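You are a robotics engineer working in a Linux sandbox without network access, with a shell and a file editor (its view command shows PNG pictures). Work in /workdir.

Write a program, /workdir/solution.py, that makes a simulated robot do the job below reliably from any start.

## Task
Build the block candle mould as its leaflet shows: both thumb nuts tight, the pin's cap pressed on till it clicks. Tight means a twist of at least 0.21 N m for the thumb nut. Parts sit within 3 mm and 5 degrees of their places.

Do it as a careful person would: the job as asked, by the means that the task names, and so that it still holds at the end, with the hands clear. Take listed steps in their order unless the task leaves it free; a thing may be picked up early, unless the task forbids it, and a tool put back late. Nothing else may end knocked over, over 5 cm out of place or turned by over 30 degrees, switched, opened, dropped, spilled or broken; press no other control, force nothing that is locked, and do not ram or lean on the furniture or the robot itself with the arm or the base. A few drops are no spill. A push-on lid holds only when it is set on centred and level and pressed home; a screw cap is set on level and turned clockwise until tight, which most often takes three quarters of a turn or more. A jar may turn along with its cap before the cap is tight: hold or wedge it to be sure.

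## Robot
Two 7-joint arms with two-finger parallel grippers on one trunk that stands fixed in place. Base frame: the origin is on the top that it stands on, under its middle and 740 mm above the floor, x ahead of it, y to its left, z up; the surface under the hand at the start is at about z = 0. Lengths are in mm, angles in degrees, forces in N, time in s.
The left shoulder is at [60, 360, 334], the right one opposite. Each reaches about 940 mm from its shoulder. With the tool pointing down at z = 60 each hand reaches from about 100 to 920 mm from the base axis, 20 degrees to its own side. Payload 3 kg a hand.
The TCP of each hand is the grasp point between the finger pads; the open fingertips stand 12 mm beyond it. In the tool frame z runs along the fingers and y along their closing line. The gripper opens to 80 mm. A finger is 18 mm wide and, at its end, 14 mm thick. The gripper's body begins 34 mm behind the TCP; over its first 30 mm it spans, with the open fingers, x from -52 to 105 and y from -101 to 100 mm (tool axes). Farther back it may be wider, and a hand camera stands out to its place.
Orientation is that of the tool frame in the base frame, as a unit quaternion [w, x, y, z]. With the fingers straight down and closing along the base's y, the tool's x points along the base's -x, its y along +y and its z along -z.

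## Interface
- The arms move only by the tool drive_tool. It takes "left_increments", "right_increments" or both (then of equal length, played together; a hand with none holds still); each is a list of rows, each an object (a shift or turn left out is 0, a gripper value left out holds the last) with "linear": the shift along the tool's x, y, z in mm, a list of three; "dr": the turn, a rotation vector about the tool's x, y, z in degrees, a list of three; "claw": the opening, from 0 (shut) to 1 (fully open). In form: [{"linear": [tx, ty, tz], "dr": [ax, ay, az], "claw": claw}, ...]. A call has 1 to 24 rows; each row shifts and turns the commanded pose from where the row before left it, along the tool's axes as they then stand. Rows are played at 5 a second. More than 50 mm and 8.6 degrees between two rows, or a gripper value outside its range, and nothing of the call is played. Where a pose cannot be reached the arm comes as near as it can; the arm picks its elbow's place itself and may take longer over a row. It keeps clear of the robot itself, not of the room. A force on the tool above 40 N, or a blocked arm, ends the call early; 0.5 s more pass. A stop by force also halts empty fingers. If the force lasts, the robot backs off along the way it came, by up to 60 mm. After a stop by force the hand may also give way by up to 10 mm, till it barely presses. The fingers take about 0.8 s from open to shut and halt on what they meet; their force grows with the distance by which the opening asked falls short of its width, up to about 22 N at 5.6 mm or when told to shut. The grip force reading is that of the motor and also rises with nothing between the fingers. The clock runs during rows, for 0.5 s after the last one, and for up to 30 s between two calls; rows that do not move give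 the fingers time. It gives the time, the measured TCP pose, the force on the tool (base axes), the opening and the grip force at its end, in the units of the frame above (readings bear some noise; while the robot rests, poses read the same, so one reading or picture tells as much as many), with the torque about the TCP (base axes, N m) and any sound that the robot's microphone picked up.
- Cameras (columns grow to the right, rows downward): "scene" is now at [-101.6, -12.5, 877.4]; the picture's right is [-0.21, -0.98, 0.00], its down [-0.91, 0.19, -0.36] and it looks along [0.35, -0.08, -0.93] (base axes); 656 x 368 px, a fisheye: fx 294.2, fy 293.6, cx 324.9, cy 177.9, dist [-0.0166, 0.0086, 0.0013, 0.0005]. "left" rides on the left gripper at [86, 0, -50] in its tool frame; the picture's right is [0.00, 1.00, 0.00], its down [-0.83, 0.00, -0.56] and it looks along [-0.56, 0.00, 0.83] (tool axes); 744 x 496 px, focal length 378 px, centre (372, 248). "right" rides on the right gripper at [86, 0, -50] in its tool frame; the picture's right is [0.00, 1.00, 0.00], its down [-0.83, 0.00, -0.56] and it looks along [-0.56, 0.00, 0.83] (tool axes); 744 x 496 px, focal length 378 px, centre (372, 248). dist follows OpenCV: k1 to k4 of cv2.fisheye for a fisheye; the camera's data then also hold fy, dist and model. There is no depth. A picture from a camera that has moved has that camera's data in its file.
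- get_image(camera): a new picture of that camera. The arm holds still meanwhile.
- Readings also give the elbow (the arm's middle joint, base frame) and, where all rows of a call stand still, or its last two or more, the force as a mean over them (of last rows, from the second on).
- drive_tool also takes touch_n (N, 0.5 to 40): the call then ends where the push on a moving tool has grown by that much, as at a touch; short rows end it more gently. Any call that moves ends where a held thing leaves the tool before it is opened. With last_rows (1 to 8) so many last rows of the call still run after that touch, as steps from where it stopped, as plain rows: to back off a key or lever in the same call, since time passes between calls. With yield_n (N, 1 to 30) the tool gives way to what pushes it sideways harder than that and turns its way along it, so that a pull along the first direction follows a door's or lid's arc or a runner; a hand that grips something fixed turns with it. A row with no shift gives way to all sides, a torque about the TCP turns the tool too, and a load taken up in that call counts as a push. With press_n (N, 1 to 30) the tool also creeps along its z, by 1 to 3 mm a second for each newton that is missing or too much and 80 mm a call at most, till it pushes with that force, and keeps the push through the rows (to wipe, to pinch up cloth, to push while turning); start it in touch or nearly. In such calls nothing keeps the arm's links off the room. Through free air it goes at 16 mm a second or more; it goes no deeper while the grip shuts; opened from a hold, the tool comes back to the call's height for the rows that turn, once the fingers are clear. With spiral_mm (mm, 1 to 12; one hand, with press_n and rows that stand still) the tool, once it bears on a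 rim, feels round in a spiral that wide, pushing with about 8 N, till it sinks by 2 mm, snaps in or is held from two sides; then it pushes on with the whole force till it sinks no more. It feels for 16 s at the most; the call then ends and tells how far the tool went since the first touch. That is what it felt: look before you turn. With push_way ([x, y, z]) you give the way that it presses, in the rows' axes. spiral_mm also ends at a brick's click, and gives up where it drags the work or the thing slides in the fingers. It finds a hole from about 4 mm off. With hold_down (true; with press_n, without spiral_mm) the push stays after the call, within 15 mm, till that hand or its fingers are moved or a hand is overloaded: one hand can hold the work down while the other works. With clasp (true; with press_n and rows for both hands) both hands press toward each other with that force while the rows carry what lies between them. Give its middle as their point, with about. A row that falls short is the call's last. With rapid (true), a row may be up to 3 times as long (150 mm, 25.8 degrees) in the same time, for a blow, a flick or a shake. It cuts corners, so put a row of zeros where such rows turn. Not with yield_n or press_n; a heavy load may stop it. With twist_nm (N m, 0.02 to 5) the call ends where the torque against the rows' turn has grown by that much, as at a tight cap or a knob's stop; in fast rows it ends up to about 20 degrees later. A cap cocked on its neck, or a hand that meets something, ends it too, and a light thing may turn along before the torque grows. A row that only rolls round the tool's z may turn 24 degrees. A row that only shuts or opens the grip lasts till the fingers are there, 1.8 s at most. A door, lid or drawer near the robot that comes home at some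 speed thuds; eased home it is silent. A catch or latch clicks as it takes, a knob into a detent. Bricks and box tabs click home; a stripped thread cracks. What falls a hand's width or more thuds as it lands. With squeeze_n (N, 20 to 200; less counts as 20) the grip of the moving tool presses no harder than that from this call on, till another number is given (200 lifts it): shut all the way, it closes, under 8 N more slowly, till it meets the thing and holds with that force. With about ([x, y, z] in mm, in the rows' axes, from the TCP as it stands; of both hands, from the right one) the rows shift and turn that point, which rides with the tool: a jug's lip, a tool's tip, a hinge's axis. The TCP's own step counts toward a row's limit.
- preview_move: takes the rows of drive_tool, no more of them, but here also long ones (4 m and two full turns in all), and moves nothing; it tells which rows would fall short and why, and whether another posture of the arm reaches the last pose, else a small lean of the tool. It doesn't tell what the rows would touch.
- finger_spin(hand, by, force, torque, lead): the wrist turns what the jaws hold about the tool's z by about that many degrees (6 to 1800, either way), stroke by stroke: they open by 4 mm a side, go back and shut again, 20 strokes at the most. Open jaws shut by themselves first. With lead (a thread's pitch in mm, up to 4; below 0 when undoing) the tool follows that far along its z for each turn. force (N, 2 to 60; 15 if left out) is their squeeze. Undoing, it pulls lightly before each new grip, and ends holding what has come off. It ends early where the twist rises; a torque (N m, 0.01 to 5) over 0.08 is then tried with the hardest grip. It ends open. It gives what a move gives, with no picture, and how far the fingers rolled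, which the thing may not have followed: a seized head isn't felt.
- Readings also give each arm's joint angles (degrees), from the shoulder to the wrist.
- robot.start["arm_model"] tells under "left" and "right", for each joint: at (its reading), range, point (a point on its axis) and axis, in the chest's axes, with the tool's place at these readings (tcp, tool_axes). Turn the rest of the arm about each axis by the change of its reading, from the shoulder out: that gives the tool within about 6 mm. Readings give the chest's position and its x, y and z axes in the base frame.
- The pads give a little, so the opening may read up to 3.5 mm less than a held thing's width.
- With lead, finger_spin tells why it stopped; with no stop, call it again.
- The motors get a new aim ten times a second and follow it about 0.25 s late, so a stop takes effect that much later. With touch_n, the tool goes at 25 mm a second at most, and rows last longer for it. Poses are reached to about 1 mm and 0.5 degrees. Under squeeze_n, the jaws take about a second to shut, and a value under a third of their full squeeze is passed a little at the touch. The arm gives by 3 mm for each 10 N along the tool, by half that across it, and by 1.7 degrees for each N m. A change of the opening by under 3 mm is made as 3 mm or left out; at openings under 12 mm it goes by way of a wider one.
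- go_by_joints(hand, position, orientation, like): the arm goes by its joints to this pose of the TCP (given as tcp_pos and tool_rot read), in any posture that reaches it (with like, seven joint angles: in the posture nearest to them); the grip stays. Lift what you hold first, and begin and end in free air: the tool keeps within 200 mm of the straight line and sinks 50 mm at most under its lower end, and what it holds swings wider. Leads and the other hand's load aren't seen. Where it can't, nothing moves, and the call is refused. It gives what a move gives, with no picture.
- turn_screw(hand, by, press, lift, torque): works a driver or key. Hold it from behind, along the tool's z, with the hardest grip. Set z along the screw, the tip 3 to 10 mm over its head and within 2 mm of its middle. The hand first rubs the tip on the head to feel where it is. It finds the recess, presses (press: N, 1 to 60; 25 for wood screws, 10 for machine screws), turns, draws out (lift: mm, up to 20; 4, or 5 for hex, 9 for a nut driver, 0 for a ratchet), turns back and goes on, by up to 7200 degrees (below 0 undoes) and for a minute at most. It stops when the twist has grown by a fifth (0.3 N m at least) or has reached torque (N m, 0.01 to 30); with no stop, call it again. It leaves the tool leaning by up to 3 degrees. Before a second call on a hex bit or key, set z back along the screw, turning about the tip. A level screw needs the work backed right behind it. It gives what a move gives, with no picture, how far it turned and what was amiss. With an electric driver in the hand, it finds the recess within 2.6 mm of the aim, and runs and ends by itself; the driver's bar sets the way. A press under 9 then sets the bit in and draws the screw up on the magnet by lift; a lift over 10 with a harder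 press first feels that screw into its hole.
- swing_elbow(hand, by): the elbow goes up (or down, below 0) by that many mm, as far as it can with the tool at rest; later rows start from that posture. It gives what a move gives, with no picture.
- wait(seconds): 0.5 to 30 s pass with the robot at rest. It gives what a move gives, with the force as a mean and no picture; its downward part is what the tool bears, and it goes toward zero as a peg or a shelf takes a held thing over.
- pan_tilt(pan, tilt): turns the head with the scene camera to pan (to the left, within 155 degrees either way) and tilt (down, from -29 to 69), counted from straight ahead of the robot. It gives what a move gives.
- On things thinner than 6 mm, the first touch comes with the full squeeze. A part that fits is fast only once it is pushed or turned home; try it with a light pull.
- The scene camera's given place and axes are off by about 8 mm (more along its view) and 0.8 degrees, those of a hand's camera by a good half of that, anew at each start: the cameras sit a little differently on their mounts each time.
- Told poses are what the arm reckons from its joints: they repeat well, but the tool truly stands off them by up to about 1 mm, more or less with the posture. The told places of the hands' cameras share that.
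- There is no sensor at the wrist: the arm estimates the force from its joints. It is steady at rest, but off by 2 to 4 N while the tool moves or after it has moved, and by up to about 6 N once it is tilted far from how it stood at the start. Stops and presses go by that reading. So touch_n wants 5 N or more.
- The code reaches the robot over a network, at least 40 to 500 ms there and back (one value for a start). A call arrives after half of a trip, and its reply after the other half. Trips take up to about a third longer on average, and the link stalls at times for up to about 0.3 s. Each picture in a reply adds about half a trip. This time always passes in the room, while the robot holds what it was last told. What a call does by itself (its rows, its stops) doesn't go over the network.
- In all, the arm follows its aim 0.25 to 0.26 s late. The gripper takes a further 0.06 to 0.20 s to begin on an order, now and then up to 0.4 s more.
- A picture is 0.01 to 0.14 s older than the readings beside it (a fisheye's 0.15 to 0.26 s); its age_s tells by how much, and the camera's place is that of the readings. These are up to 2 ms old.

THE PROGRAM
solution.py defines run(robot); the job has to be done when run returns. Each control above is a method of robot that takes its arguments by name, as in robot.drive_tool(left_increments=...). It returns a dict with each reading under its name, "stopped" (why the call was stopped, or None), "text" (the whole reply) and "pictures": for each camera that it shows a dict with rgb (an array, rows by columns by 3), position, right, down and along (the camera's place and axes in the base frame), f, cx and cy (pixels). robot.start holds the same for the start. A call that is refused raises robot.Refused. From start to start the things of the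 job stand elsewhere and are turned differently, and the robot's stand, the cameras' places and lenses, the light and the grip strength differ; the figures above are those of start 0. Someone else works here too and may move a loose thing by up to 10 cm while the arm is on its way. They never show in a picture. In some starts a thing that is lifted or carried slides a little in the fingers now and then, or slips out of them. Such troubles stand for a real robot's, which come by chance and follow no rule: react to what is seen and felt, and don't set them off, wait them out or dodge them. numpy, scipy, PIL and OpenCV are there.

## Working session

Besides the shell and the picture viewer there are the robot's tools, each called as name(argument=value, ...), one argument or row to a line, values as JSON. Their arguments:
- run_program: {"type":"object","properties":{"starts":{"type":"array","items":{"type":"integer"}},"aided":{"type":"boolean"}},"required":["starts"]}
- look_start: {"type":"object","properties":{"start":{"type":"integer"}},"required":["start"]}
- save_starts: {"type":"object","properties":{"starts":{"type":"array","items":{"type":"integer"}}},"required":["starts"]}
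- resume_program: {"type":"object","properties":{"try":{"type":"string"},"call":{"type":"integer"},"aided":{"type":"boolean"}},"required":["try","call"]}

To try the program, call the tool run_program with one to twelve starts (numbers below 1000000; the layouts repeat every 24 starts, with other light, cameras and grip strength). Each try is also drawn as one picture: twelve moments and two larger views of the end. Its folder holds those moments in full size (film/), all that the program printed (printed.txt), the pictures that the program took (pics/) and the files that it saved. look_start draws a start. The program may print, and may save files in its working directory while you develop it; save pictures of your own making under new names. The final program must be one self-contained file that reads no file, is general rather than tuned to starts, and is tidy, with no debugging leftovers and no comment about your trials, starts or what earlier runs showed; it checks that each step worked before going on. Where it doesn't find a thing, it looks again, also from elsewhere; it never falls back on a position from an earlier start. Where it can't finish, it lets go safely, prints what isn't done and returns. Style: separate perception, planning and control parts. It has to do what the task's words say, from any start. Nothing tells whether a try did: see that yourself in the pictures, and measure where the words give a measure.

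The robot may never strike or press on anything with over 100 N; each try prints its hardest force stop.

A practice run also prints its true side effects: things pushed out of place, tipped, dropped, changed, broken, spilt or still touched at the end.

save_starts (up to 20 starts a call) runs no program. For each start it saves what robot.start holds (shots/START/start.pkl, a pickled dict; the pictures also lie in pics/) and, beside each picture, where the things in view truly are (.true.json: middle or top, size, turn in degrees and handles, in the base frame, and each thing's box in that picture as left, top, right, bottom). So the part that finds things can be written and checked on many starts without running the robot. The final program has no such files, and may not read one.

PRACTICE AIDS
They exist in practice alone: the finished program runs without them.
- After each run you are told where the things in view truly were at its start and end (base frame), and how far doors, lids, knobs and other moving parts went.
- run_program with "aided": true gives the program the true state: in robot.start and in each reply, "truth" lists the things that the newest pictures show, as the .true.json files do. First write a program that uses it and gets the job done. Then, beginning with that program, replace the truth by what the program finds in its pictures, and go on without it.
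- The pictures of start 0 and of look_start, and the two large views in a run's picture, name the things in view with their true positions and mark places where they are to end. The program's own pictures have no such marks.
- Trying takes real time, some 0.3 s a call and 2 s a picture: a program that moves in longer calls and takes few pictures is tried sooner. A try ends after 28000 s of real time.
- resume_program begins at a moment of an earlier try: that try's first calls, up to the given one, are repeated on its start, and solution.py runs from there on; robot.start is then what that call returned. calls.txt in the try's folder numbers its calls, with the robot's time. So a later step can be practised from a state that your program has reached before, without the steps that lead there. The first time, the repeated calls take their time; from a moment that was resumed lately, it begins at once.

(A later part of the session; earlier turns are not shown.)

```bash
cd /workdir && n=$(grep -n "INJECT" runs/053_start223/log.txt | cut -d: -f1); tail -n +$n runs/053_start223/log.txt | grep -v "   track\|image" | cut -c1-200 | head -150
```

```text
INJECT mark [ 215. -415.    7.]
MOVE nut left at [ 0.  0. 15.] lean 0 drop 0 cost 2.3 to [ 420. -220.    0.] None
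630 1122s drive l 2  p [ 189.  -165.2  328.8] z [0. 0.] F [-1.5  0.6 -0.7] M [ 0.11 -0.04 -0.16] w 44.0   
631 1125s go_by l 0  p [ 216.6 -194.4  378.9] z [ 0.06 -0.24] F [-0.3  0.4 -0.9] M [-0.01 -0.01 -0.07] w 44.0 [ 56  -4  18 121   2  49  12]  
632 1128s go_by l 0  p [ 179.1 -121.8  329.8] z [ 0.   -0.01] F [-1.3 -0.5 -0.5] M [ 0.22 -0.21 -0.02] w 44.0 [ 66  -9  10 129   2  59 102]  
633 1129s drive l 1  p [ 179.  -121.9  329.8] z [ 0.   -0.01] F [-1.2 -0.4 -0.7] M [ 0.21 -0.2  -0.02] w 44.0   
634 preview_move every row is in reach
636 1132s drive l 11  p [ 178.7 -119.6  210.8] z [-0.  0.] F [-1.4 -0.3  0. ] M [ 0.4  -0.01 -0.1 ] w 44.0 [ 65   1  11 137   0  42 103]  
638 1135s drive l 7  p [ 190.  -164.8  170.9] z [-0.01  0.  ] F [-1.7  0.  -0.1] M [ 0.29 -0.12 -0.1 ] w 44.0 [ 71  12   5 129  -2  39 104]  
640 1138s drive l 8 {'touch_n': 9} p [ 189.7 -166.1  146.5] z [-0.01  0.  ] F [-0.9  1.2  1.6] M [ 0.09 -0.04 -0.13] w 44.0 [ 71  15   5 129  -2  36 104]  
641 1140s drive l 2  p [ 189.6 -165.   145.4] z [-0.01 -0.  ] F [-0.9  3.3  1.7] M [ 0.08  0.   -0.1 ] w 25.3   
  gripped 25.3
642 1141s drive l 6  p [ 189.7 -165.4  171.9] z [ 0. -0.] F [-0.6  0.1 -1.5] M [ 0.3   0.   -0.24] w 0.0  stopped in row 6 (left hand): the held thing left the tool; the commanded pose is now the meas
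## Trouble: the left hand was stopped: stopped in row 6 (left hand): the held thing left the tool; the commanded pose is now the measured one.
## The nut is no longer in the fingers.
643 1143s drive l 6  p [ 177.8 -121.   211. ] z [-0. -0.] F [-0.8  0.8 -1. ] M [ 0.21 -0.08 -0.13] w 0.0   
644 1145s drive l 7  p [ 179.4 -122.   330.1] z [-0.01  0.  ] F [-0.9  1.2 -1.1] M [ 0.11  0.06 -0.12] w 0.0 [ 68  -8   7 128   2  60 102]  
645 1148s go_by l 0  p [298.8 360.1 539.6] z [ 0. -0.] F [-1.  -0.4 -1.1] M [ 0.24 -0.02 -0.12] w 0.0 [  0 -54   0 132   0 102   0]  
646 1150s go_by r 0  p [ 391.  -429.9  509.4] z [-0.56  0.  ] F [-0.6 -0.2 -0.5] M [ 0.21 -0.23  0.21] w 34.4 [ -2 -16  -5 108  -6 122  -8]  
647 1151s drive r 1  p [ 390.8 -430.   509.5] z [-0.56  0.  ] F [-0.6 -0.3 -0.3] M [ 0.21 -0.23  0.2 ] w 34.4   
649 1153s go_by r 0  p [390.7 -58.9 509.5] z [-0.56 -0.  ] F [-0.8 -0.4  0.1] M [ 0.15 -0.36  0.08] w 34.4 [  4  -2  28  94  20 116  36]  
650 1154s drive r 1  p [390.9 -59.4 509.5] z [-0.56 -0.  ] F [-0.7 -0.5  0.2] M [ 0.16 -0.36  0.07] w 34.4   
652 1158s go_by r 0  p [ 212.6 -130.9  309.9] z [-0.31 -0.46] F [ 0.8 -0.7 -0.5] M [0.17 0.02 0.18] w 34.4 [ 58 -24  -1 145   0  93   0]  
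653 1158s drive r 1  p [ 212.5 -131.   309.7] z [-0.31 -0.46] F [ 0.4 -1.2 -0.4] M [ 0.22 -0.03  0.19] w 34.4   
655 1162s go_by r 0  p [ 236.1 -228.5  302.4] z [ 0.12 -0.17] F [-0.5 -0.3 -1.1] M [ 0.07 -0.2   0.26] w 34.4 [   2  -83   41  171   30   84 -117]  
656 1163s drive r 1  p [ 236.  -228.3  302.5] z [ 0.12 -0.17] F [-0.4 -0.3 -1.1] M [ 0.08 -0.2   0.26] w 34.4   
658 1168s go_by r 0  p [ 114.7 -146.6  302.4] z [-0.2   0.05] F [-0.5 -1.4  0.7] M [ 0.17 -0.38  0.09] w 34.4 [ 30 -75  30 169  39  92  49]  
659 1169s drive r 1  p [ 114.7 -146.7  302.4] z [-0.2   0.05] F [-0.5 -1.5  0.7] M [ 0.19 -0.39  0.09] w 34.4   
661 1171s go_by r 0  p [147.3 -94.5 357.9] z [-0.43 -0.32] F [ 0.6 -0.4 -0.8] M [-0.04 -0.1   0.22] w 34.4 [ 40 -32  19 142  19 100  24]  
662 1173s go_by r 0  p [272.5 -40.7 274.1] z [-0.46 -0.68] F [ 1.7 -1.4 -1.1] M [0.13 0.03 0.28] w 34.4 [ 50  12   6 115  -1 109   1]  
663 1174s drive r 1  p [272.8 -40.7 274.2] z [-0.46 -0.68] F [ 1.7 -1.3 -1.6] M [0.1  0.07 0.29] w 34.4   
  SEEK nut [ 189.1 -163.1  130.7    1.6    0.6   26.3] 0.92 base [0.0, 0.21, 0.93]
## The nut is found 3 mm from where it was thought to be, tilted by 2 degrees.
=== checkpoint 12 call 664
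MOVE nut left at [ 0.  0. 15.] lean 0 drop 0 cost 2.3 to [440. -80.   0.] None
665 1206s drive l 2  p [299.1 359.7 539.5] z [ 0. -0.] F [-0.6  0.5 -0.5] M [ 0.04  0.01 -0.03] w 43.8   
666 1209s go_by r 0  p [ 228.5 -668.9  501. ] z [-0.05  0.01] F [-0.5 -0.5 -0.4] M [ 0.14 -0.44  0.03] w 34.4 [-19 -42 -27 126 -20  95 -12]  
667 1211s go_by l 0  p [363.1 122.3 461.4] z [-0.01 -0.01] F [-0.9  0.8  0.5] M [ 0.11  0.12 -0.09] w 43.8 [ 37 -31   0 130   1  82  50]  
668 1213s go_by l 0  p [ 178.7 -119.8  329.8] z [-0.01  0.03] F [-0.2  2.   0.3] M [ 0.05  0.1  -0.18] w 43.8 [ 76  -8   0 128   0  62 102]  
669 1214s drive l 1  p [ 178.7 -119.8  329.7] z [-0.01  0.03] F [-0.3  1.9  0.5] M [ 0.06  0.09 -0.18] w 43.8   
670 preview_move every row is in reach
672 1218s drive l 11  p [ 178.  -120.3  210.9] z [-0.01  0.03] F [-0.4  1.5  0. ] M [ 0.09 -0.03 -0.12] w 43.8 [ 74   2   2 136   0  44 102]  
674 1220s drive l 7  p [ 190.  -164.6  170.2] z [-0.02  0.02] F [-0.3  1.4 -1.2] M [ 0.01  0.04 -0.13] w 43.8 [ 74  13   2 128   0  41 102]  
676 1224s drive l 8 {'touch_n': 9} p [ 189.4 -164.1  145.3] z [-0.01  0.03] F [-0.1  0.1  0.1] M [ 0.1   0.02 -0.16] w 43.8 [ 74  16   2 128   0  38 102]  
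677 1225s drive l 2  p [ 189.3 -164.   145.4] z [-0.01  0.03] F [-0.3  0.9  0.1] M [ 0.08  0.01 -0.18] w 25.4   
  gripped 25.4
678 1227s drive l 6  p [ 191.  -160.2  158.5] z [-0.01  0.03] F [  5.4   1.7 -24.9] M [ 0.12  0.06 -0.01] w 25.3   
679 1228s drive l 4  p [ 188.  -169.1  183.1] z [-0.01  0.02] F [-1.2  0.4 -0.9] M [ 0.12 -0.15 -0.19] w 0.0  stopped in row 4 (left hand): the held thing left the tool; the commanded pose is now the 
## Trouble: the left hand was stopped: stopped in row 4 (left hand): the held thing left the tool; the commanded pose is now the measured one.
## The nut is no longer in the fingers.
680 1230s drive l 6  p [ 178.3 -119.3  210.6] z [-0.01  0.03] F [-0.4  0.9  0. ] M [ 0.06 -0.07 -0.16] w 0.0   
681 1232s drive l 7  p [ 178.7 -119.9  329.6] z [-0.01  0.03] F [-1.5  0.5 -1.2] M [ 0.2  -0.08 -0.2 ] w 0.0 [ 71  -8   4 128   1  62 102]  
682 1234s go_by l 0  p [362.5 121.8 461.1] z [-0.01  0.01] F [-0.9 -0.6 -0.5] M [ 0.3  -0.12 -0.17] w 0.0 [ 36 -31   2 130   1  82  51]  
683 1236s go_by l 0  p [299.3 360.3 539.5] z [0. 0.] F [-1.6  0.  -0.7] M [ 0.2  -0.16 -0.09] w 0.0 [  0 -54   0 132   0 102   0]  
684 1238s go_by r 0  p [ 391.9 -428.8  509.7] z [-0.56  0.  ] F [-0.8 -0.3 -1.2] M [ 0.13 -0.17  0.24] w 34.4 [ -2 -16  -5 108  -6 122  -8]  
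685 1240s drive r 1  p [ 390.7 -429.1  509.3] z [-0.56 -0.  ] F [-0.2 -0.2 -1.2] M [ 0.13 -0.12  0.28] w 34.4   
687 1242s go_by r 0  p [390.8 -59.5 509.2] z [-0.56  0.  ] F [-0.7 -0.2 -0.4] M [ 0.06 -0.26  0.09] w 34.4 [  1  -2  31  94  20 116  36]  
688 1243s drive r 1  p [390.8 -59.5 509.1] z [-0.56  0.  ] F [-0.7 -0.3 -0.5] M [ 0.07 -0.27  0.08] w 34.4   
690 1247s go_by r 0  p [286.6 -98.5 309.8] z [-0.37 -0.42] F [ 1.1 -0.3 -1.6] M [ 0.05 -0.02  0.2 ] w 34.4 [ 55 -11  -6 133  -1  93   1]  
691 1248s drive r 1  p [286.5 -98.5 309.7] z [-0.37 -0.42] F [ 1.  -0.5 -1.6] M [ 0.08 -0.03  0.21] w 34.4   
693 1250s go_by r 0  p [ 297.1 -198.2  302.1] z [ 0.1  -0.18] F [ 0.  -0.3  0. ] M [ 0.11 -0.28  0.14] w 34.4 [ 84 -58 -38 160 -42  82 -46]  
694 1251s drive r 1  p [ 297.1 -198.3  302.2] z [ 0.1  -0.18] F [ 0.  -0.3  0. ] M [ 0.11 -0.29  0.15] w 34.4   
696 1253s go_by r 0  p [ 214.6 -181.7  359.5] z [-0.05 -0.06] F [ 0.1 -0.8 -0.4] M [ 0.23 -0.36  0.06] w 34.4 [ 47 -59   1 160   1  83  -1]  
697 1255s go_by r 0  p [ 187.7 -101.5  302.3] z [-0.19  0.07] F [-0.1 -0.1  0.3] M [ 0.13 -0.23  0.  ] w 34.4 [ 11 -60  40 160  44  84  44]  
698 1256s drive r 1  p [ 187.7 -101.6  302.3] z [-0.19  0.07] F [0.2 0.3 0.2] M [ 0.1  -0.24  0.  ] w 34.4   
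700 1258s go_by r 0  p [222.5 -40.1 374.8] z [-0.52 -0.2 ] F [ 0.3 -0.9 -0.6] M [0.1  0.   0.19] w 34.4 [ 28 -18  22 129  22  99  22]  
701 1260s go_by r 0  p [357.4 -16.4 274. ] z [-0.54 -0.62] F [ 1.5  0.3 -2.1] M [-0.01  0.11  0.24] w 34.4 [ 46  24   4  97  -1 114   1]  
702 1261s drive r 1  p [357.7 -16.8 274. ] z [-0.54 -0.62] F [ 1.4  0.2 -2.1] M [-0.02  0.1   0.23] w 34.4   
  SEEK base [ 239.5 -138.    -0.1   -0.1    0.    26.2] 0.61 None [0.21, 0.39, 0.41, 0.61]
search base [ 551.3 -216.9   -0.1   -0.1   -0.1   93.1] 0.56
704 1283s go_by r 0  p [ 477.7 -294.3  302. ] z [-0.01 -0.21] F [-0.3 -1.1 -0.9] M [ 0.11 -0.21  0.04] w 34.4 [ 12 -18   1 142 -13  59 -69]  
705 1284s drive r 1  p [ 478.1 -294.   302.1] z [-0.01 -0.21] F [-0.2 -0.8 -0.7] M [ 0.07 -0.22  0.06] w 34.4   
707 1288s go_by r 0  p [ 431.6 -156.1  302.4] z [-0.13  0.16] F [-0.4 -1.6 -1.1] M [ 0.16 -0.24  0.03] w 34.4 [ 24 -18   1 142  14  60  68]  
708 1289s drive r 1  p [ 431.7 -156.1  302.4] z [-0.13  0.16] F [-0.3 -1.7 -1.3] M [ 0.16 -0.23  0.02] w 34.4   
710 1292s go_by r 0  p [ 386.7 -248.3  296.4] z [-0.13 -0.04] F [-0.1 -0.9 -0.1] M [ 0.15 -0.22  0.01] w 34.4 [ 20 -29  -2 152  -1  65   1]  
711 1292s drive r 1  p [ 386.8 -248.2  296.3] z [-0.13 -0.05] F [-0.1 -0.9 -0.2] M [ 0.15 -0.21  0.01] w 34.4   
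713 1296s go_by r 0  p [ 461.3 -210.   311.5] z [ 0.47 -0.18] F [ 0.6 -1.5 -1.4] M [ 0.12 -0.24 -0.04] w 34.4 [  24  -28    0  156  -38   36 -106]  
714 1297s drive r 1  p [ 461.3 -210.1  311.5] z [ 0.47 -0.18] F [ 0.7 -1.5 -1.2] M [ 0.11 -0.22 -0.04] w 34.4   
  SEEK base [ 550.  -241.4    3.2   -0.     0.    92.6] 0.37 None [0.31, 0.32, 0.32, 0.37]
716 1310s go_by r 0  p [ 491.2 -206.9  302.2] z [ 0.03 -0.2 ] F [ 0.7 -0.2  0. ] M [ 0.12 -0.2   0.17] w 34.4 [ 21 -12   3 136 -13  59 -68]  
717 1311s drive r 1  p [ 491.2 -206.9  302.3] z [ 0.03 -0.2 ] F [ 0.6 -0.1 -0.1] M [ 0.11 -0.22  0.16] w 34.4   
719 1316s go_by r 0  p [422.  -78.2 302.5] z [-0.15  0.14] F [-0.8 -1.   0. ] M [ 0.16 -0.36 -0.05] w 34.4 [ 32 -12   2 136  14  59  68]  
720 1316s drive r 1  p [422.  -78.2 302.4] z [-0.15  0.14] F [-0.8 -1.   0. ] M [ 0.16 -0.36 -0.05] w 34.4   
722 1319s go_by r 0  p [ 393.8 -176.9  296.6] z [-0.12 -0.06] F [-0.1 -0.8 -0.3] M [ 0.14 -0.13 -0.06] w 34.4 [ 31 -22  -2 146  -1  64   1]  
723 1320s drive r 1  p [ 393.8 -176.7  296.5] z [-0.12 -0.06] F [-0.1 -0.8 -0.2] M [ 0.15 -0.15 -0.06] w 34.4   
725 1323s go_by r 0  p [ 460.6 -126.4  311.2] z [ 0.49 -0.1 ] F [ 0.8  0.2 -0.4] M [ 0.01 -0.21 -0.01] w 34.4 [  34  -21    0  150  -39   34 -106]  
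726 1324s drive r 1  p [ 460.8 -126.5  311.2] z [ 0.49 -0.1 ] F [ 0.6  0.2 -0.1] M [ 0.03 -0.2   0.  ] w 34.4   
  SEEK base [542.8 -79.7   2.8  -0.   -0.   92.5] 0.38 None [0.32, 0.37, 0.38, 0.38]
728 1338s go_by r 0  p [498.2 -12.1 326.2] z [ 0.13 -0.32] F [-0.1 -0.5 -0.3] M [ 0.04 -0.29  0.1 ] w 34.4 [ 45   7   0 111 -20  72 -53]  
729 1340s go_by r 0  p [408.4 120.  309. ] z [-0.33 -0.46] F [ 1.  -0.6 -0.7] M [ 0.2  -0.11  0.12] w 34.4 [ 53  34   2  71   0 109   1]  
730 1341s drive r 1  p [408.7 119.7 309.2] z [-0.33 -0.45] F [ 1.  -0.7 -0.7] M [ 0.21 -0.11  0.11] w 34.4   
732 1343s go_by r 0  p [419.2  75.  439.8] z [-0.19  0.04] F [-0.9 -0.3 -0.1] M [ 0.07 -0.29 -0.06] w 34.4 [  5   6  44  97   6  85 -43]  
733 1345s go_by r 0  p [427.8  21.6 302.3] z [ 0.12 -0.17] F [ 0.3 -1.2  0.1] M [ 0.16 -0.12  0.06] w 34.4 [-44 -20  89 122  10  61 -84]  
734 1346s drive r 1  p [427.6  21.8 302.5] z [ 0.12 -0.17] F [ 0.2 -1.2  0. ] M [ 0.16 -0.13  0.06] w 34.4   
736 1351s go_by r 0  p [310.2 108.6 302.5] z [-0.2   0.06] F [-0.4 -1.5 -0.2] M [ 0.31 -0.26 -0.01] w 34.4 [ -1   2  60 122  12  61  69]  
737 1351s drive r 1  p [310.3 108.4 302.5] z [-0.2   0.06] F [-0.5 -1.5 -0.2] M [ 0.32 -0.27 -0.02] w 34.4   
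739 1354s go_by r 0  p [326.5   7.3 295.8] z [-0.08 -0.11] F [ 0.  -0.7 -0.2] M [ 0.11 -0.1   0.16] w 34.4 [ 60  -9  -6 133  -1  64   1]  
740 1355s drive r 1  p [326.6   7.4 295.7] z [-0.08 -0.11] F [ 0.  -0.8 -0.3] M [ 0.12 -0.1   0.16] w 34.4   
  SEEK base [ 256.  -130.1    0.1   -0.    -0.    26.2] 0.33 None [0.28, 0.3, 0.31, 0.33]
742 1367s go_by r 0  p [202.7  47.9 302.4] z [ 0.18 -0.1 ] F [ 0.  -0.2 -0.3] M [ 0.01 -0.29 -0.01] w 34.4 [ 70 -16   4 141 -12  59 -70]  
743 1368s drive r 1  p [202.5  48.  302.4] z [ 0.18 -0.1 ] F [-0.1 -0.1 -0.3] M [ 0.   -0.3  -0.01] w 34.4   
745 1372s go_by r 0  p [ 58.3  73.3 302.3] z [-0.2  -0.04] F [ 0.7 -1.  -0.8] M [ 0.21 -0.1   0.15] w 34.4 [104 -17 -18 141   8  58  73]  
746 1373s drive r 1  p [ 58.3  73.3 302.3] z [-0.2  -0.04] F [ 0.8 -1.1 -0.7] M [ 0.23 -0.1   0.15] w 34.4   
748 1376s go_by r 0  p [118.4 -10.8 296.3] z [-0.03 -0.14] F [-0.2 -1.6 -0.1] M [ 0.1  -0.18  0.04] w 34.4 [ 84 -27  -3 150  -2  65   1]  
749 1377s drive r 1  p [118.1 -10.6 296.1] z [-0.03 -0.14] F [-0.1 -1.5  0. ] M [ 0.1  -0.17  0.04] w 34.4   
751 1381s go_by r 0  p [120.7  73.5 311.8] z [0.38 0.33] F [ 0.2 -0.5 -0.5] M [ 0.27 -0.18 -0.09] w 34.4 [  85  -26    1  154  -38   35 -106]  
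752 1382s drive r 1  p [120.7  73.5 311.8] z [0.38 0.33] F [-0.1 -0.5 -0.6] M [ 0.28 -0.21 -0.11] w 34.4   
  SEEK base [ 253.  -131.5   -1.2   -0.     0.    26.2] 0.32 None [0.16, 0.16, 0.17, 0.32]
754 1395s go_by r 0  p [141.7 -90.4 309.4] z [-0.16 -0.54] F [ 1.  -0.7 -1.4] M [0.   0.06 0.11] w 34.4 [ 72 -23   1 144   0  93   0]  
755 1396s drive r 1  p [141.8 -90.4 309.3] z [-0.16 -0.54] F [ 1.  -0.7 -1.4] M [0.   0.06 0.09] w 34.4   
757 1399s go_by r 0  p [198.7  -5.  339.7] z [ 0.33 -0.69] F [ 2.2  0.2 -1.9] M [ 0.09 -0.09 -0.03] w 34.4 [ 26  -6  55 124 -22 102 -25]  
758 1401s go_by r 0  p [143.8 148.9 423.2] z [0.18 0.14] F [ 0.1 -1.2 -1.3] M [ 0.24 -0.32 -0.12] w 34.4 [-22  34 119 120 -42  75 -25]  
759 1404s go_by r 0  p [ 191.9 -177.6  302.1] z [ 0.17 -0.12] F [ 0.7 -0.6 -0.3] M [0.13 0.05 0.02] w 34.4 [-75  76 146 168 -42  94 -45]  
760 1405s drive r 1  p [ 192.  -177.3  302.1] z [ 0.17 -0.12] F [ 0.6 -0.6 -0.3] M [0.12 0.04 0.  ] w 34.4   
762 1407s go_by r 0  p [197.8 -76.7 336.5] z [-0.5  -0.57] F [ 0.1 -0.3 -2. ] M [-0.1  -0.02  0.26] w 34.4 [-44  30 109 128  -5 108  -6]  
763 1410s go_by r 0  p [184.  -83.6 365. ] z [-0.   -0.81] F [ 2.5  0.7 -2.8] M [-0.06  0.08 -0.06] w 34.4 [ 15 -18  56 127  -8 113   9]  
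764 1412s go_by r 0  p [  52.6 -133.5  302.4] z [-0.21 -0.01] F [-1.   0.  -0.4] M [ 0.14 -0.24  0.17] w 34.4 [ 44 -74  33 168  41  92  47]  
765 1413s drive r 1  p [  52.6 -133.5  302.4] z [-0.21 -0.01] F [-0.8  0.  -0.2] M [ 0.15 -0.23  0.18] w 34.4   
767 1415s go_by r 0  p [ 66.5 -74.5 362.3] z [-0.34 -0.42] F [ 0.2 -1.  -1.6] M [-0.02 -0.07  0.2 ] w 34.4 [ 54 -31  20 141  20 101  23]  
768 1417s go_by r 0  p [172.9  12.9 273.9] z [-0.24 -0.79] F [ 0.7  0.1 -1.4] M [0.03 0.09 0.29] w 34.4 [ 65  13   8 113  -1 109   2]  
769 1418s drive r 1  p [172.9  13.  273.6] z [-0.24 -0.78] F [ 0.9  0.3 -1.6] M [0.   0.14 0.28] w 34.4   
  SEEK base [ 239.4 -138.    -0.6   -0.1    0.    26.2] 0.54 None [0.17, 0.32, 0.38, 0.54]
771 1433s go_by r 0  p [ 245.6 -196.2  348.9] z [-0.51 -0.48] F [ 1.  -0.6 -1.9] M [-0.04  0.16  0.31] w 34.4 [ 37 -24   5 140   0 108   0]  
772 1434s go_by r 0  p [ 175.2 -338.7  309.7] z [-0.55 -0.1 ] F [-0.2  0.  -1. ] M [0.13 0.04 0.29] w 34.4 [  8 -60   2 167   1 107  -2]  
773 1435s drive r 1  p [ 175.2 -338.7  309.6] z [-0.55 -0.1 ] F [-0.2 -0.1 -1.1] M [0.13 0.05 0.28] w 34.4   
775 1438s go_by r 0  p [ 282.  -319.4  273.9] z [-0.81 -0.15] F [ 0.6 -0.4 -1.4] M [0.08 0.03 0.25] w 34.4 [ 14 -14  -4 146   0 103   1]  
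776 1439s drive r 1  p [ 281.7 -319.6  274. ] z [-0.81 -0.14] F [ 0.6 -0.3 -1.3] M [0.07 0.05 0.25] w 34.4   
  SEEK base [ 258.8 -128.6    0.    -0.1   -0.    25.9] 0.27 None [0.17, 0.17, 0.19, 0.27]
778 1446s go_by r 0  p [ 426.4 -344.8  309.2] z [-0.56 -0.03] F [-0.3 -0.1 -2.3] M [-0.02 -0.16  0.26] w 34.4 [ 10  -8  -7 129  -1  93   1]  
779 1447s drive r 1  p [ 426.2 -344.6  309.2] z [-0.56 -0.02] F [-0.4 -0.7 -2. ] M [ 0.05 -0.17  0.24] w 34.4   
781 1450s go_by r 0  p [ 360.9 -420.2  302.6] z [-0.06 -0.2 ] F [-0.1 -0.3 -0.4] M [ 0.09 -0.28  0.25] w 34.4 [ -4 -42  -1 161 -14  64 -71]  
782 1450s drive r 1  p [ 361.  -420.2  302.5] z [-0.06 -0.2 ] F [-0.2 -0.2 -0.4] M [ 0.09 -0.29  0.25] w 34.4   
784 1455s go_by r 0  p [ 355.8 -274.8  302.5] z [-0.08  0.19] F [-0.2 -1.2  0. ] M [ 0.15 -0.24  0.06] w 34.4 [  8 -42   2 160  14  64  71]  
785 1456s drive r 1  p [ 355.8 -274.9  302.5] z [-0.08  0.19] F [-0.2 -1.3  0.1] M [ 0.15 -0.23  0.06] w 34.4   
787 1459s go_by r 0  p [ 286.3 -350.   296.7] z [-0.14 -0.  ] F [-0.5  0.1  0.4] M [ 0.06 -0.37  0.07] w 34.4 [-35 -67  34 166  28  85 -29]  
788 1460s drive r 1  p [ 286.4 -350.   296.8] z [-0.14 -0.  ] F [-0.6 -0.1  0.3] M [ 0.06 -0.38  0.06] w 34.4   
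  SEEK base [ 550.9 -245.6    2.    -0.    -0.    92.3] 0.35 None [0.29, 0.29, 0.3, 0.35]
## The base is found 22 mm from where it was thought to be, tilted by 0 degrees.
  MOVED fluted wall [ 1.31 -1.36 -0.96  2.9   2.99  1.5 ]
790 1472s go_by r 0  p [ 258.  -222.9  325.9] z [-0.33 -0.08] F [ 0.5 -0.5 -0.6] M [ 0.17 -0.13  0.07] w 34.4 [ 12 -46  16 156  14  89 -14]  
791 1474s go_by r 0  p [ 211.7 -134.6  309.4] z [-0.31 -0.46] F [ 1.8 -1.  -0.2] M [ 0.29 -0.05  0.13] w 34.4 [ 57 -25  -1 146   0  93   1]  
792 1475s drive r 1  p [ 211.6 -134.6  309.3] z [-0.31 -0.46] F [ 2.3 -0.9 -0.5] M [0.26 0.   0.12] w 34.4   
794 1479s go_by r 0  p [ 234.1 -232.1  302.5] z [ 0.12 -0.17] F [ 0.3 -0.2 -0.6] M [-0.07 -0.22  0.13] w 34.4 [   7  -80   37  172   26   82 -113]  
795 1480s drive r 1  p [ 234.2 -232.2  302.5] z [ 0.12 -0.17] F [ 0.1 -0.7 -0.8] M [-0.03 -0.24  0.12] w 34.4   
797 1484s go_by r 0  p [ 113.5 -150.   302.1] z [-0.2   0.05] F [-0.3 -0.9 -0.3] M [ 0.26 -0.32  0.15] w 34.4 [ 33 -74  28 170  36  90  51]  
798 1485s drive r 1  p [ 113.5 -149.9  302.2] z [-0.2   0.05] F [-0.3 -0.9 -0.4] M [ 0.26 -0.32  0.16] w 34.4   
800 1488s go_by r 0  p [149.4 -98.2 353.2] z [-0.43 -0.33] F [-0.7 -2.1 -1.4] M [ 0.09 -0.04  0.05] w 34.4 [ 41 -32  18 143  18  99  26]  
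801 1490s go_by r 0  p [271.9 -45.2 274.3] z [-0.46 -0.68] F [ 2.2 -0.1 -1.2] M [0.06 0.25 0.23] w 34.4 [ 51  11   6 116   0 108   1]  
802 1490s drive r 1  p [271.6 -45.3 273.8] z [-0.46 -0.68] F [ 2.2  0.  -1.7] M [0.03 0.27 0.24] w 34.4   
  SEEK nut [ 170.1 -172.4  130.7    0.2   -1.1   26.2] 0.89 base [0.0, 0.23, 0.89]
```

```bash
cd /workdir && for s in 235 231; do echo == $s; n=$(grep -n "INJECT" runs/053_start$s/log.txt | cut -d: -f1); tail -n +$n runs/053_start$s/log.txt | grep -v "   track\|image\|go_by\|preview\|drive . 1 \|calibrated" | cut -c1-175 | sed 's/M \[[^]]*\]//' | head -95; done
```

```text
== 235
INJECT mark [ 260. -415.    7.]
MOVE nut right at [ 0.  0. 15.] lean 0 drop 0 cost 0.0 to [440. 100.   0.] None
575 1058s drive r 2  p [ 227.2 -669.8  500.8] z [-0.06  0.01] F [3.2 0.5 0.2]  w 43.4   
581 1070s drive r 11  p [ 417.4 -161.9  212.3] z [-0. -0.] F [ 1.7 -1.1  0.2]  w 43.4 [  41  -13  -13  153   -4   40 -119]  
583 1072s drive r 5  p [ 418.7 -160.8  171.9] z [-0. -0.] F [-0.1  0.1 -0.7]  w 43.4   
585 1075s drive r 8 {'touch_n': 9} p [ 418.4 -161.3  146.3] z [ 0. -0.] F [ 2.4 -0.2  1.6]  w 43.4 [  42   -3  -13  154   -1   28 -122]  
586 1076s drive r 2  p [ 418.7 -161.1  146.5] z [ 0. -0.] F [3.  1.8 2.1]  w 26.9   
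  gripped 26.9
587 1078s drive r 6  p [ 417.8 -161.7  171. ] z [ 0. -0.] F [ 0.6 -1.2 -0.7]  w 26.9   
588 1080s drive r 5  p [ 419.2 -160.9  210.6] z [ 0. -0.] F [ 0.   1.3 -1.2]  w 26.9   
589 1082s drive r 7  p [ 418.3 -160.   330.1] z [ 0. -0.] F [ 0.7 -1.8  0. ]  w 26.9 [  40  -24  -10  144   -5   60 -118]  
594 1095s drive r 23  p [439.5  99.9  70.4] z [0. 0.] F [ 3.8 -1.3  1. ]  w 26.9 [ 49  32   2 117  -2  32  97]  
595 1097s drive r 5  p [440.1 100.6  30.7] z [-0. -0.] F [ 2.   0.  -1.3]  w 26.9   
596 1099s drive r 6 {'touch_n': 7} p [440.6 100.7  15.5] z [0. 0.] F [ 1.9 -2.6  1.6]  w 26.9   
597 1100s drive r 2  p [440.1 100.4  14.3] z [0. 0.] F [ 2.1 -3.  -1.8]  w 35.0   
598 1102s drive r 4  p [440.  100.2  31.3] z [0. 0.] F [1.4 0.  1. ]  w 35.0   
599 1103s drive r 5  p [439.8 100.3  71. ] z [0. 0.] F [2.4 0.8 0.8]  w 35.0   
601 1107s drive r 14  p [440.4 100.1 329.7] z [0. 0.] F [ 1.9 -0.4 -0.3]  w 35.0 [ 48   8   3 108   0  63  96]  
  sits [ 1.52  0.1  -0.13 -0.   -0.    0.  ]
RAKE nut [ 260. -415.    7.] [-28. -28.   0.]
603 1139s drive r 2  p [440.5 100.2 329.5] z [0. 0.] F [ 2.1 -0.4 -0.5]  w 35.0   
608 1146s drive r 12  p [ 388.5 -146.7  208.7] z [-0.18  0.1 ] F [ 1.8 -0.7 -2.3]  w 35.0 [  3 -14  27 151  22  49  42]  
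610 1148s drive r 5  p [ 388.1 -146.8  166.7] z [-0.18  0.11] F [2.4 0.9 0.3]  w 35.0   
612 1152s drive r 10 {'touch_n': 9} p [ 389.  -146.7  132.4] z [-0.18  0.1 ] F [ 1.4 -0.1  1.1]  w 35.0 [  2  -1  28 153  19  35  44]  
613 1153s drive r 2  p [ 389.  -146.7  132.5] z [-0.18  0.1 ] F [1.4 0.  1.1]  w 17.1   
  gripped 17.1
614 1155s drive r 7  p [ 388.8 -146.6  168. ] z [-0.18  0.1 ] F [ 2.5 -0.8 -4.2]  w 17.1 [  3  -7  28 152  21  42  43]  
615 1157s drive r 5  p [ 389.  -145.5  207.9] z [-0.18  0.1 ] F [ 2.5 -1.5 -3.5]  w 17.1   
616 1159s drive r 8  p [ 388.9 -146.1  330. ] z [-0.18  0.1 ] F [ 2.5  0.2 -1.3]  w 17.1 [  4 -25  23 141  20  71  44]  
625 1176s drive r 21  p [ 262.5 -377.8   91.6] z [-0.43  0.43] F [ 0.7  0.5 -1.6]  w 17.1 [ 86  61 -86 163  67  95 -26]  the right upper arm leant on some
627 1179s drive r 5  p [ 262.6 -379.3   53.6] z [-0.43  0.42] F [ 2.7 -0.9 -3.5]  w 17.1   
628 1180s drive r 6 {'touch_n': 9} p [ 262.7 -378.9   50.2] z [-0.43  0.43] F [ 1.4  1.  -2.6]  w 17.1  stopped in row 3 (right hand): the force on the to
## Trouble: the right hand was stopped: stopped in row 3 (right hand): the force on the tool changed by as much as was asked; the commanded pose now lies on the row's line, as
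629 1182s drive r 5  p [ 262.3 -377.6   91.7] z [-0.42  0.42] F [ 3.   2.1 -3.5]  w 17.1   
630 1185s drive r 13  p [ 262.7 -378.2  330.1] z [-0.42  0.42] F [ 1.9 -0.2 -2.7]  w 17.1 [  96   68 -130  151   33  122  -20]  the right upper arm leant 
  SLID [-3.84 -0.54  5.97  0.57 21.93 -0.92]
MOVE bar right at [-40.68  -0.52  20.66] lean 10 drop 0 cost 0.1 to [ 350.5  -124.01  116.93] base
643 1208s drive r 11  p [ 314.  -104.7  221.3] z [-0.15  0.08] F [ 2.4 -1.9 -2.7]  w 16.8 [  49  -21   -8  158    9   46 -114]  
644 1210s drive r 4  p [ 301.4 -128.4  220.3] z [-0.16  0.07] F [ 2.5  0.4 -1.4]  w 16.8   
646 1212s drive r 7  p [327.1 -81.1 220.6] z [-0.16  0.08] F [ 2.1 -1.4 -1. ]  w 16.8 [  50  -16   -7  154   10   46 -114]  
648 1214s drive r 4  p [ 314.9 -104.2  221.2] z [-0.15  0.08] F [ 1.1  1.8 -1.8]  w 16.8   
## Trouble: the base is not seen where it should be.
650 1218s drive r 7  p [ 314.9 -105.1  330.2] z [-0.16  0.08] F [ 1.7 -0.6 -0.9]  w 16.8 [  48  -31   -7  149    7   66 -111]  
  SLID [-3.01  0.88 -1.14  0.97  1.75  0.51]
  SLID [ 0.77  0.21 -1.46 -0.04  1.32  0.35]
  SEEK base [ 349.3 -124.3   -0.5    0.     0.   150.8] 0.71 None [0.21, 0.7, 0.71, 0.71]
## The base is found 1 mm from where it was thought to be, tilted by 0 degrees.
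MOVE bar right at [-39.06   0.45  17.7 ] lean 13 drop 0 cost 0.1 to [ 349.29 -124.32  117.  ] base
676 1275s drive r 11  p [ 316.1 -104.7  217.9] z [-0.21  0.09] F [ 2.6  0.  -1.1]  w 16.8 [  46  -19   -6  157   13   49 -119]  
677 1277s drive r 4  p [ 302.  -129.1  218.2] z [-0.21  0.09] F [ 1.9  0.  -2.6]  w 16.8   
679 1280s drive r 7  p [328.8 -80.1 217.3] z [-0.2   0.09] F [ 2.6 -0.6 -1.3]  w 16.8 [  47  -14   -5  152   14   48 -119]  
681 1282s drive r 4  p [ 315.4 -104.3  217.4] z [-0.2   0.09] F [ 1.1 -0.4 -0.8]  w 16.8   
  MOVED pin [-0.48  0.01 -1.51 -0.12  0.05 -0.  ]
683 1286s drive r 8  p [ 317.2 -105.8  176.8] z [-0.2   0.09] F [ 2.8 -1.1 -1.1]  w 16.8 [  47  -13   -6  158   16   41 -122]  
  MOVED pin [-0.29  0.11 -1.5   0.05  0.14 -0.  ]
685 1290s drive r 3  p [ 315.8 -105.   168.2] z [-0.2   0.09] F [ 1.9  0.  -0.6]  w 16.8   
  MOVED pin [-0.19  0.08 -1.5   0.04  0.09 -0.  ]
687 1293s drive r 4  p [ 316.1 -104.7  162.9] z [-0.21  0.1 ] F [ 2.7 -0.9 -1.5]  w 16.8   
688 1295s drive r 5  p [ 316.9 -105.2  162.7] z [-0.2   0.11] F [ 3.8 -1.6 -1.1]  w 16.8   
689 1296s drive r 5  p [ 316.4 -104.8  163.6] z [-0.2   0.11] F [ 0.2 -2.  -1.3]  w 16.8   
690 1298s drive r 4  p [ 316.3 -104.9  157.2] z [-0.2   0.11] F [ 1.4 -0.6 -0.2]  w 16.8   
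  probe short 0.0
692 1300s drive r 3  p [ 314.8 -104.9  151.2] z [-0.2  0.1] F [ 0.4 -0.7 -0.8]  w 16.8   
  probe short 0.0
693 1304s drive r 14 {'touch_n': 7} p [ 314.8 -104.7  134.5] z [-0.2  0.1] F [ 3.9 -0.4 -1.3]  w 16.8 [  49   -6   -6  160   22   32 -127] stopped in row 
  down -0.2
694 1305s drive r 2  p [ 314.8 -104.7  134.4] z [-0.2  0.1] F [ 4.  -0.6 -1.9]  w 25.9   
695 1308s drive r 9  p [ 315.1 -104.7  177.9] z [-0.2  0.1] F [1.8 0.9 0.5]  w 25.9 [  47  -14   -6  159   16   40 -123]  
696 1310s drive r 5  p [ 315.3 -104.9  217.6] z [-0.21  0.09] F [3.2 0.2 0. ]  w 25.9   
698 1312s drive r 7  p [ 315.9 -105.2  330.3] z [-0.21  0.09] F [ 2.2  0.  -2.7]  w 25.9 [  44  -30   -4  148   10   68 -115]  
  sits [-1.01 -0.27 -0.09 -0.01 -0.05  0.19]
=== checkpoint 11 call 699
RAKE nut [ 260. -415.    7.] [-28. -28.   0.]
700 1344s drive r 2  p [ 315.9 -105.2  330. ] z [-0.21  0.09] F [ 2.2  0.1 -2.6]  w 33.9   
705 1354s drive r 12  p [ 363.  -131.1  208.9] z [-0.37  0.21] F [ 0.9  0.1 -1.5]  w 33.9 [ 80 -16 -52 150  11  54  52]  
707 1356s drive r 5  p [ 361.8 -131.2  168.2] z [-0.37  0.19] F [ 2.7 -1.  -1.6]  w 33.9   
709 1360s drive r 10 {'touch_n': 9} p [ 363.2 -130.3  133.4] z [-0.37  0.21] F [ 1.3  0.4 -1.5]  w 33.9 [ 85   2 -54 150  32  47  33]  
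710 1361s drive r 2  p [ 362.9 -130.8  133.2] z [-0.37  0.21] F [ 0.2 -3.4 -0.9]  w 17.5   
  gripped 17.5
711 1363s drive r 7  p [ 362.7 -131.   168.6] z [-0.37  0.21] F [ 1.5 -0.2 -0.8]  w 17.5 [ 86  -8 -57 151  20  49  44]  
712 1365s drive r 5  p [ 363.2 -132.4  208.3] z [-0.37  0.21] F [ 3.3 -0.7 -3.2]  w 17.5   
713 1367s drive r 8  p [ 361.  -131.5  330.1] z [-0.37  0.21] F [ 2.1 -1.  -3.7]  w 17.5 [ 74 -30 -43 142   3  72  65]  
719 1378s drive r 20  p [ 243.  -359.2  104.9] z [-0.54  0.54] F [ 2.3  0.3 -2.8]  w 17.5 [-29  -2  12 166  23  64   8]  
721 1381s drive r 5  p [ 243.9 -358.8   67.7] z [-0.54  0.54] F [ 3.3 -0.2 -1.9]  w 17.5   
722 1383s drive r 6 {'touch_n': 9} p [ 242.6 -359.2   49.6] z [-0.54  0.54] F [ 2.   0.  -1.7]  w 17.5   
723 1386s drive r 11 {'touch_n': 9} p [ 220.1 -382.3   49.3] z [-0.53  0.56] F [ 7.3  2.5 -2.2]  w 17.5 [-31  12   7 165  20  53   4] stopped in row 10 (r
## Trouble: the right hand was stopped: stopped in row 10 (right hand): the force on the tool changed by as much as was asked; the commanded pose now lies on the row's line, a
724 1387s drive r 4  p [ 220.9 -383.    65.1] z [-0.53  0.56] F [ 6.   1.7 -4. ]  w 17.5   
725 1389s drive r 6  p [ 240.8 -358.1  105.9] z [-0.55  0.53] F [ 3.5 -1.5 -2.9]  w 17.1   
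726 1390s drive r 2  p [ 242.9 -358.9  105. ] z [-0.54  0.54] F [ 2.6  0.2 -0.9]  w 17.1   
727 1393s drive r 13  p [ 242.  -359.2  330.5] z [-0.54  0.54] F [ 2.4  0.6 -5.2]  w 17.1 [-29 -37   6 155  20 110  18]  
  SLID [ 2.31  0.24  0.82 -0.66 -9.14  1.12]
  SEEK nut [ 235.5 -445.1   14.7   67.8  -73.7  -72.9] 0.34 None [0.24, 0.26, 0.26, 0.34]
search nut [ 232.1 -443.1   -0.    -0.     0.    -0. ] 0.56
  SLID [-2.74 -0.27  4.55  1.02 -5.67 -1.25]
== 231
INJECT mark [ 201. -658.    7.]
MOVE nut right at [ 0.  0. 15.] lean 0 drop 0 cost 2.1 to [200. 120.   0.] None
707 1222s drive r 2  p [ 315.5 -465.   330.1] z [-0.2   0.06] F [-1.   1.6 -0.6]  w 43.6   
712 1229s drive r 11  p [ 315.1 -466.   212. ] z [-0.24  0.1 ] F [-1.2 -0.6  1. ]  w 43.6 [ -92  -76   70  159   56   94 -122]  
714 1232s drive r 5  p [ 315.6 -466.2  171.8] z [-0.  0.] F [0.2 1.  0.2]  w 43.6   
716 1235s drive r 8 {'touch_n': 9} p [ 315.5 -466.8  146.9] z [-0. -0.] F [2.  0.4 1.5]  w 43.6 [ -82  -78   82  171   80   79 -123]  
717 1236s drive r 2  p [ 315.4 -466.7  146.9] z [-0. -0.] F [1.3 1.  1.5]  w 27.4   
  gripped 27.4
718 1238s drive r 6  p [ 315.1 -466.5  171.8] z [-0.   -0.01] F [0.  1.  0.7]  w 0.0  stopped in row 6 (right hand): the held thing left the tool; the com
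## Trouble: the right hand was stopped: stopped in row 6 (right hand): the held thing left the tool; the commanded pose is now the measured one.
## The nut is no longer in the fingers.
719 1239s drive r 5  p [ 315.4 -466.4  211.8] z [-0.24  0.1 ] F [ 0.8  0.9 -1. ]  w 0.0   
720 1241s drive r 7  p [ 315.8 -465.   329.9] z [-0.24  0.1 ] F [ 0.2 -0.4 -0.9]  w 0.0 [ -94  -75   53  149   40  105 -122]  
  SEEK nut [ 314.7 -466.   131.6    0.8   -0.6   50.2] 1.04 base [0.0, 0.23, 1.04]
## The nut is found 1 mm from where it was thought to be, tilted by 1 degrees.
=== checkpoint 12 call 741
MOVE nut right at [ 0.    0.   16.61] lean 12 drop 0 cost 1.7 to [ 280. -660.    0.] None
742 1300s drive r 2  p [ 343.2 -435.7  309.1] z [-0.38 -0.41] F [ 0.  -1.9  0.5]  w 43.6   
748 1309s drive r 11  p [ 314.5 -466.3  213.1] z [-0.1  0.2] F [-0.7  0.5  2.4]  w 43.6 [ -89  -68   64  163   58   89 -191]  
750 1312s drive r 5  p [ 314.7 -466.5  173.4] z [-0.1  0.2] F [-1.4  0.3  1.7]  w 43.6   
752 1315s drive r 8 {'touch_n': 9} p [ 314.1 -466.1  148.3] z [-0.1  0.2] F [-0.9  0.1  1.4]  w 43.6 [ -92  -64   78  165   68   80 -193]  
753 1316s drive r 2  p [ 314.5 -466.   148.3] z [-0.09  0.2 ] F [1.1 0.5 1.3]  w 25.6   
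  gripped 25.6
754 1318s drive r 6  p [ 313.1 -465.9  172.3] z [-0.09  0.2 ] F [-0.1  0.8  0.8]  w 0.0  stopped in row 6 (right hand): the held thing left the tool; the 
## Trouble: the right hand was stopped: stopped in row 6 (right hand): the held thing left the tool; the commanded pose is now the measured one.
## The nut is no longer in the fingers.
755 1320s drive r 5  p [ 314.5 -466.4  213. ] z [-0.09  0.2 ] F [-0.3  1.   0.3]  w 0.0   
756 1322s drive r 7  p [ 314.5 -465.8  329.8] z [-0.1  0.2] F [-0.1  0.4  0.8]  w 0.0 [ -91  -70   48  152   43  102 -188]  
  MOVED base [-7.22  1.69 -0.53  0.04  0.03 -1.4 ]
  SEEK nut [ 307.5 -469.3  131.3    2.3    1.2   49.1] 1.02 base [0.0, 0.22, 1.02]
## The nut is found 6 mm from where it was thought to be, tilted by 2 degrees.
=== checkpoint 12 call 777
MOVE nut right at [ 0.  0. 15.] lean 0 drop 0 cost 2.1 to [140. 100.   0.] None
778 1383s drive r 2  p [ 341.  -435.2  308.8] z [-0.38 -0.41] F [ 1.1 -1.5  1. ]  w 43.2   
784 1391s drive r 11  p [ 307.6 -470.   211.7] z [-0.27  0.13] F [ 1.3 -0.8  1.6]  w 43.2 [ -92  -72   70  159   52   92 -120]  
786 1394s drive r 5  p [ 307.8 -469.8  171.9] z [-0.03  0.02] F [-0.8  1.7  0.9]  w 43.2   
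788 1397s drive r 8 {'touch_n': 9} p [ 307.4 -469.5  146.8] z [-0.04  0.03] F [-1.8  1.4  0.3]  w 43.2 [ -83  -74   80  170   76   78 -122]  
789 1398s drive r 2  p [ 307.7 -469.7  146.9] z [-0.03  0.02] F [-0.7  0.4  0.2]  w 27.0   
  gripped 27.0
790 1400s drive r 6  p [ 307.7 -469.8  170.3] z [-0.04  0.02] F [-0.4 -0.6  0.4]  w 27.0   
791 1402s drive r 5  p [ 307.3 -469.1  211.4] z [-0.27  0.13] F [ 0.2  0.4 -1. ]  w 27.0   
792 1404s drive r 7  p [ 308.1 -469.2  330.2] z [-0.27  0.13] F [-0.1  0.   1.4]  w 27.0 [ -94  -72   53  149   37  105 -120]  
799 1418s drive r 23  p [138.9  99.4  70. ] z [-0.01  0.  ] F [-0.3  2.1 -0.2]  w 27.0 [ 53  19  24 143 -21  21  95]  
800 1419s drive r 5  p [140.7 100.3  31.2] z [ 0. -0.] F [-0.6  1.4  0.9]  w 27.0   
801 1421s drive r 6 {'touch_n': 7} p [140.7 100.4  16.1] z [ 0. -0.] F [-0.5  0.3  1.3]  w 27.0  stopped in row 6 (right hand): the force on the tool chan
802 1423s drive r 2  p [140.7 100.4  16.1] z [ 0. -0.] F [-0.1  0.6  1. ]  w 36.0   
803 1424s drive r 4  p [140.6 100.2  31.1] z [ 0. -0.] F [-1.1 -0.7 -2. ]  w 36.0   
804 1426s drive r 5  p [139.2 100.1  71.3] z [ 0. -0.] F [-0.2  0.1 -1.2]  w 36.0   
806 1429s drive r 14  p [141.1  99.2 329.9] z [-0.  0.] F [-0.7  0.4 -0.2]  w 36.0 [ 48 -16  30 134   9  60  73]  
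  sits [ 0.81  0.77  1.04  0.    0.   -0.  ]
RAKE nut [ 200. -658.    7.] [104.  60.   0.]
808 1452s drive r 2  p [141.1  99.3 329.7] z [-0.  0.] F [-0.6  0.5  0. ]  w 32.8   
814 1462s drive r 12  p [ 390.6 -431.2  204.9] z [ 0.   -0.01] F [0.9 1.2 2.4]  w 32.8 [ -78  -65   72  160   64   73 -107]  
816 1465s drive r 6  p [ 350.1 -419.5  166. ] z [-0.01 -0.  ] F [1.8 0.9 1.5]  w 32.8   
818 1469s drive r 10 {'touch_n': 9} p [ 348.4 -419.2  130.5] z [ 0.   -0.01] F [0.6 1.2 3. ]  w 32.8 [ -74  -63   84  168   78   65 -110]  
819 1470s drive r 2  p [ 348.7 -419.6  130.8] z [ 0.01 -0.01] F [ 2.2 -0.7  2.5]  w 17.3   
  gripped 17.3
820 1472s drive r 8  p [ 348.4 -419.3  166.9] z [ 0.   -0.01] F [ 0.   0.6 -0.4]  w 17.3 [ -71  -67   75  168   71   70 -107]  
821 1474s drive r 7  p [ 393.2 -430.5  207.5] z [ 0. -0.] F [-1.2 -0.3 -0.1]  w 17.3 [ -79  -65   72  159   64   73 -107]  
822 1477s drive r 8  p [ 393.6 -429.   330.5] z [-0.  0.] F [-0.6 -1.7 -1.2]  w 17.3 [ -79  -68   53  150   48   88 -104]  
827 1486s drive r 20  p [ 149.8 -624.7  102.8] z [-0.21  0.37] F [-0.8  0.9  1.1]  w 16.9 [ -63   -3   -7  161   -6   47 -184]  
  SLID [-0.44  0.16  1.98  0.05  1.52  0.26]
829 1488s drive r 5  p [ 149.6 -625.9   66.4] z [-0.22  0.39] F [0.7 1.1 2.1]  w 16.9   
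830 1490s drive r 6 {'touch_n': 9} p [ 150.5 -626.2   48.4] z [-0.23  0.4 ] F [-0.1  1.2  1.7]  w 16.9   
831 1495s drive r 24 {'touch_n': 9} p [ 231.1 -578.1   48.7] z [-0.23  0.4 ] F [-0.1 -0.1  0.4]  w 16.9 [ -55   10    2  159    4   39 -178]  
832 1498s drive r 8 {'touch_n': 9} p [ 254.3 -564.9   48.2] z [-0.23  0.4 ] F [-2.4 -0.2  1. ]  w 16.9 [ -53   10    4  158    7   39 -176]  
833 1499s drive r 4  p [ 255.2 -564.8   62.7] z [-0.23  0.4 ] F [-0.6  0.9  0.4]  w 16.9   
834 1502s drive r 12  p [ 149.2 -624.5  104. ] z [-0.21  0.36] F [1.6 0.7 0.6]  w 16.9 [ -62   -3   -7  161   -6   47 -184]  
835 1505s drive r 13  p [ 150.2 -626.   329.9] z [-0.21  0.36] F [-0.2  1.3 -1.2]  w 16.9 [ -64  -32   -4  147   -5   89 -186]  
  SLID [-2.21  0.07  1.5   0.11  1.08 -0.04]
  SEEK nut [ 309.9 -470.4  124.5   -3.     3.4   48.7] 0.2 base [0.06, 0.07, 0.16, 0.2]
search nut [ 200.5 -658.3   -0.    -0.     0.     0. ] 0.86
  SLID [-1.11  0.02  1.1   0.11  1.02 -0.03]
## Trouble: the right arm was stopped: stopped (right hand): the held thing left the tool; the commanded pose is now the measured one.
## The bar is no longer in the fingers.
  SEEK nut [ 299.6 -597.3   -0.2   -0.     0.     0. ] 0.93 None [0.21, 0.93]
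## The nut is found 5 mm from where it was thought to be, tilted by 0 degrees.
  SEEK bar [ 202.9 -590.6    0.1    0.    -0.    87.2] 0.97 None [0.08, 0.97]
## The bar is found 9 mm from where it was thought to be, tilted by 0 degrees.
MOVE bar right at [-14.   0.  13.] lean 0 drop 0 cost 2.4 to [ 359.07 -410.51  117.29] base
893 1606s drive r 2  p [ 287.  -707.2  273.3] z [-0.45  0.69] F [1.1 0.2 3.5]  w 33.8   
900 1620s drive r 23  p [ 226.3 -642.7   77.4] z [0. 0.] F [-0.7 -0.1 -0.1]  w 33.8 [ 38  38 -79 161  77  38 -18]  
902 1623s drive r 7  p [ 201.8 -604.6   37.1] z [ 0. -0.] F [-0.4 -0.7  1.4]  w 33.8 [ 33  37 -66 164  92  34 -28]  
904 1626s drive r 8 {'touch_n': 9} p [ 202.7 -604.3   12.5] z [-0.  0.] F [0.4 0.9 2. ]  w 33.8 [ 27  42 -59 162  99  36 -32]  
905 1627s drive r 2  p [ 202.7 -604.3   12.5] z [-0.  0.] F [0.2 0.8 1.9]  w 17.3   
  gripped 17.3
906 1629s drive r 6  p [ 202.7 -604.5   37.5] z [-0.  0.] F [ 0.   0.6 -3.2]  w 17.3   
907 1631s drive r 7  p [ 224.6 -643.7   78.3] z [-0.  0.] F [-0.9  0.  -1. ]  w 17.3 [ 38  36 -79 161  74  37 -17]  
908 1635s drive r 14  p [ 224.5 -642.1  329.3] z [-0.  0.] F [-0.5  0.4 -2.3]  w 17.3 [  64   61 -133  153   40   80   -3]  
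  SLID [-0.02  0.33  1.43 -0.01 -0.46  0.03]
919 1656s drive r 11  p [ 368.3 -399.2  213. ] z [0. 0.] F [-0.1 -0.6  0.5]  w 17.3 [-65 -62  65 164  59  70 -98]  
920 1657s drive r 4  p [ 347.4 -381.9  212.8] z [-0.01  0.  ] F [-0.6 -0.5  0.4]  w 17.3   
922 1660s drive r 7  p [ 388.9 -417.9  213.7] z [ 0. -0.] F [-2.1  0.9  0.5]  w 17.3 [ -72  -58   67  161   58   68 -101]  
924 1662s drive r 4  p [ 367.7 -399.9  213.1] z [-0.  0.] F [ 0.1 -0.9  0.7]  w 17.3   
  MOVED pin [ 0.08  0.48 -1.65  0.17  0.72  0.  ]
```

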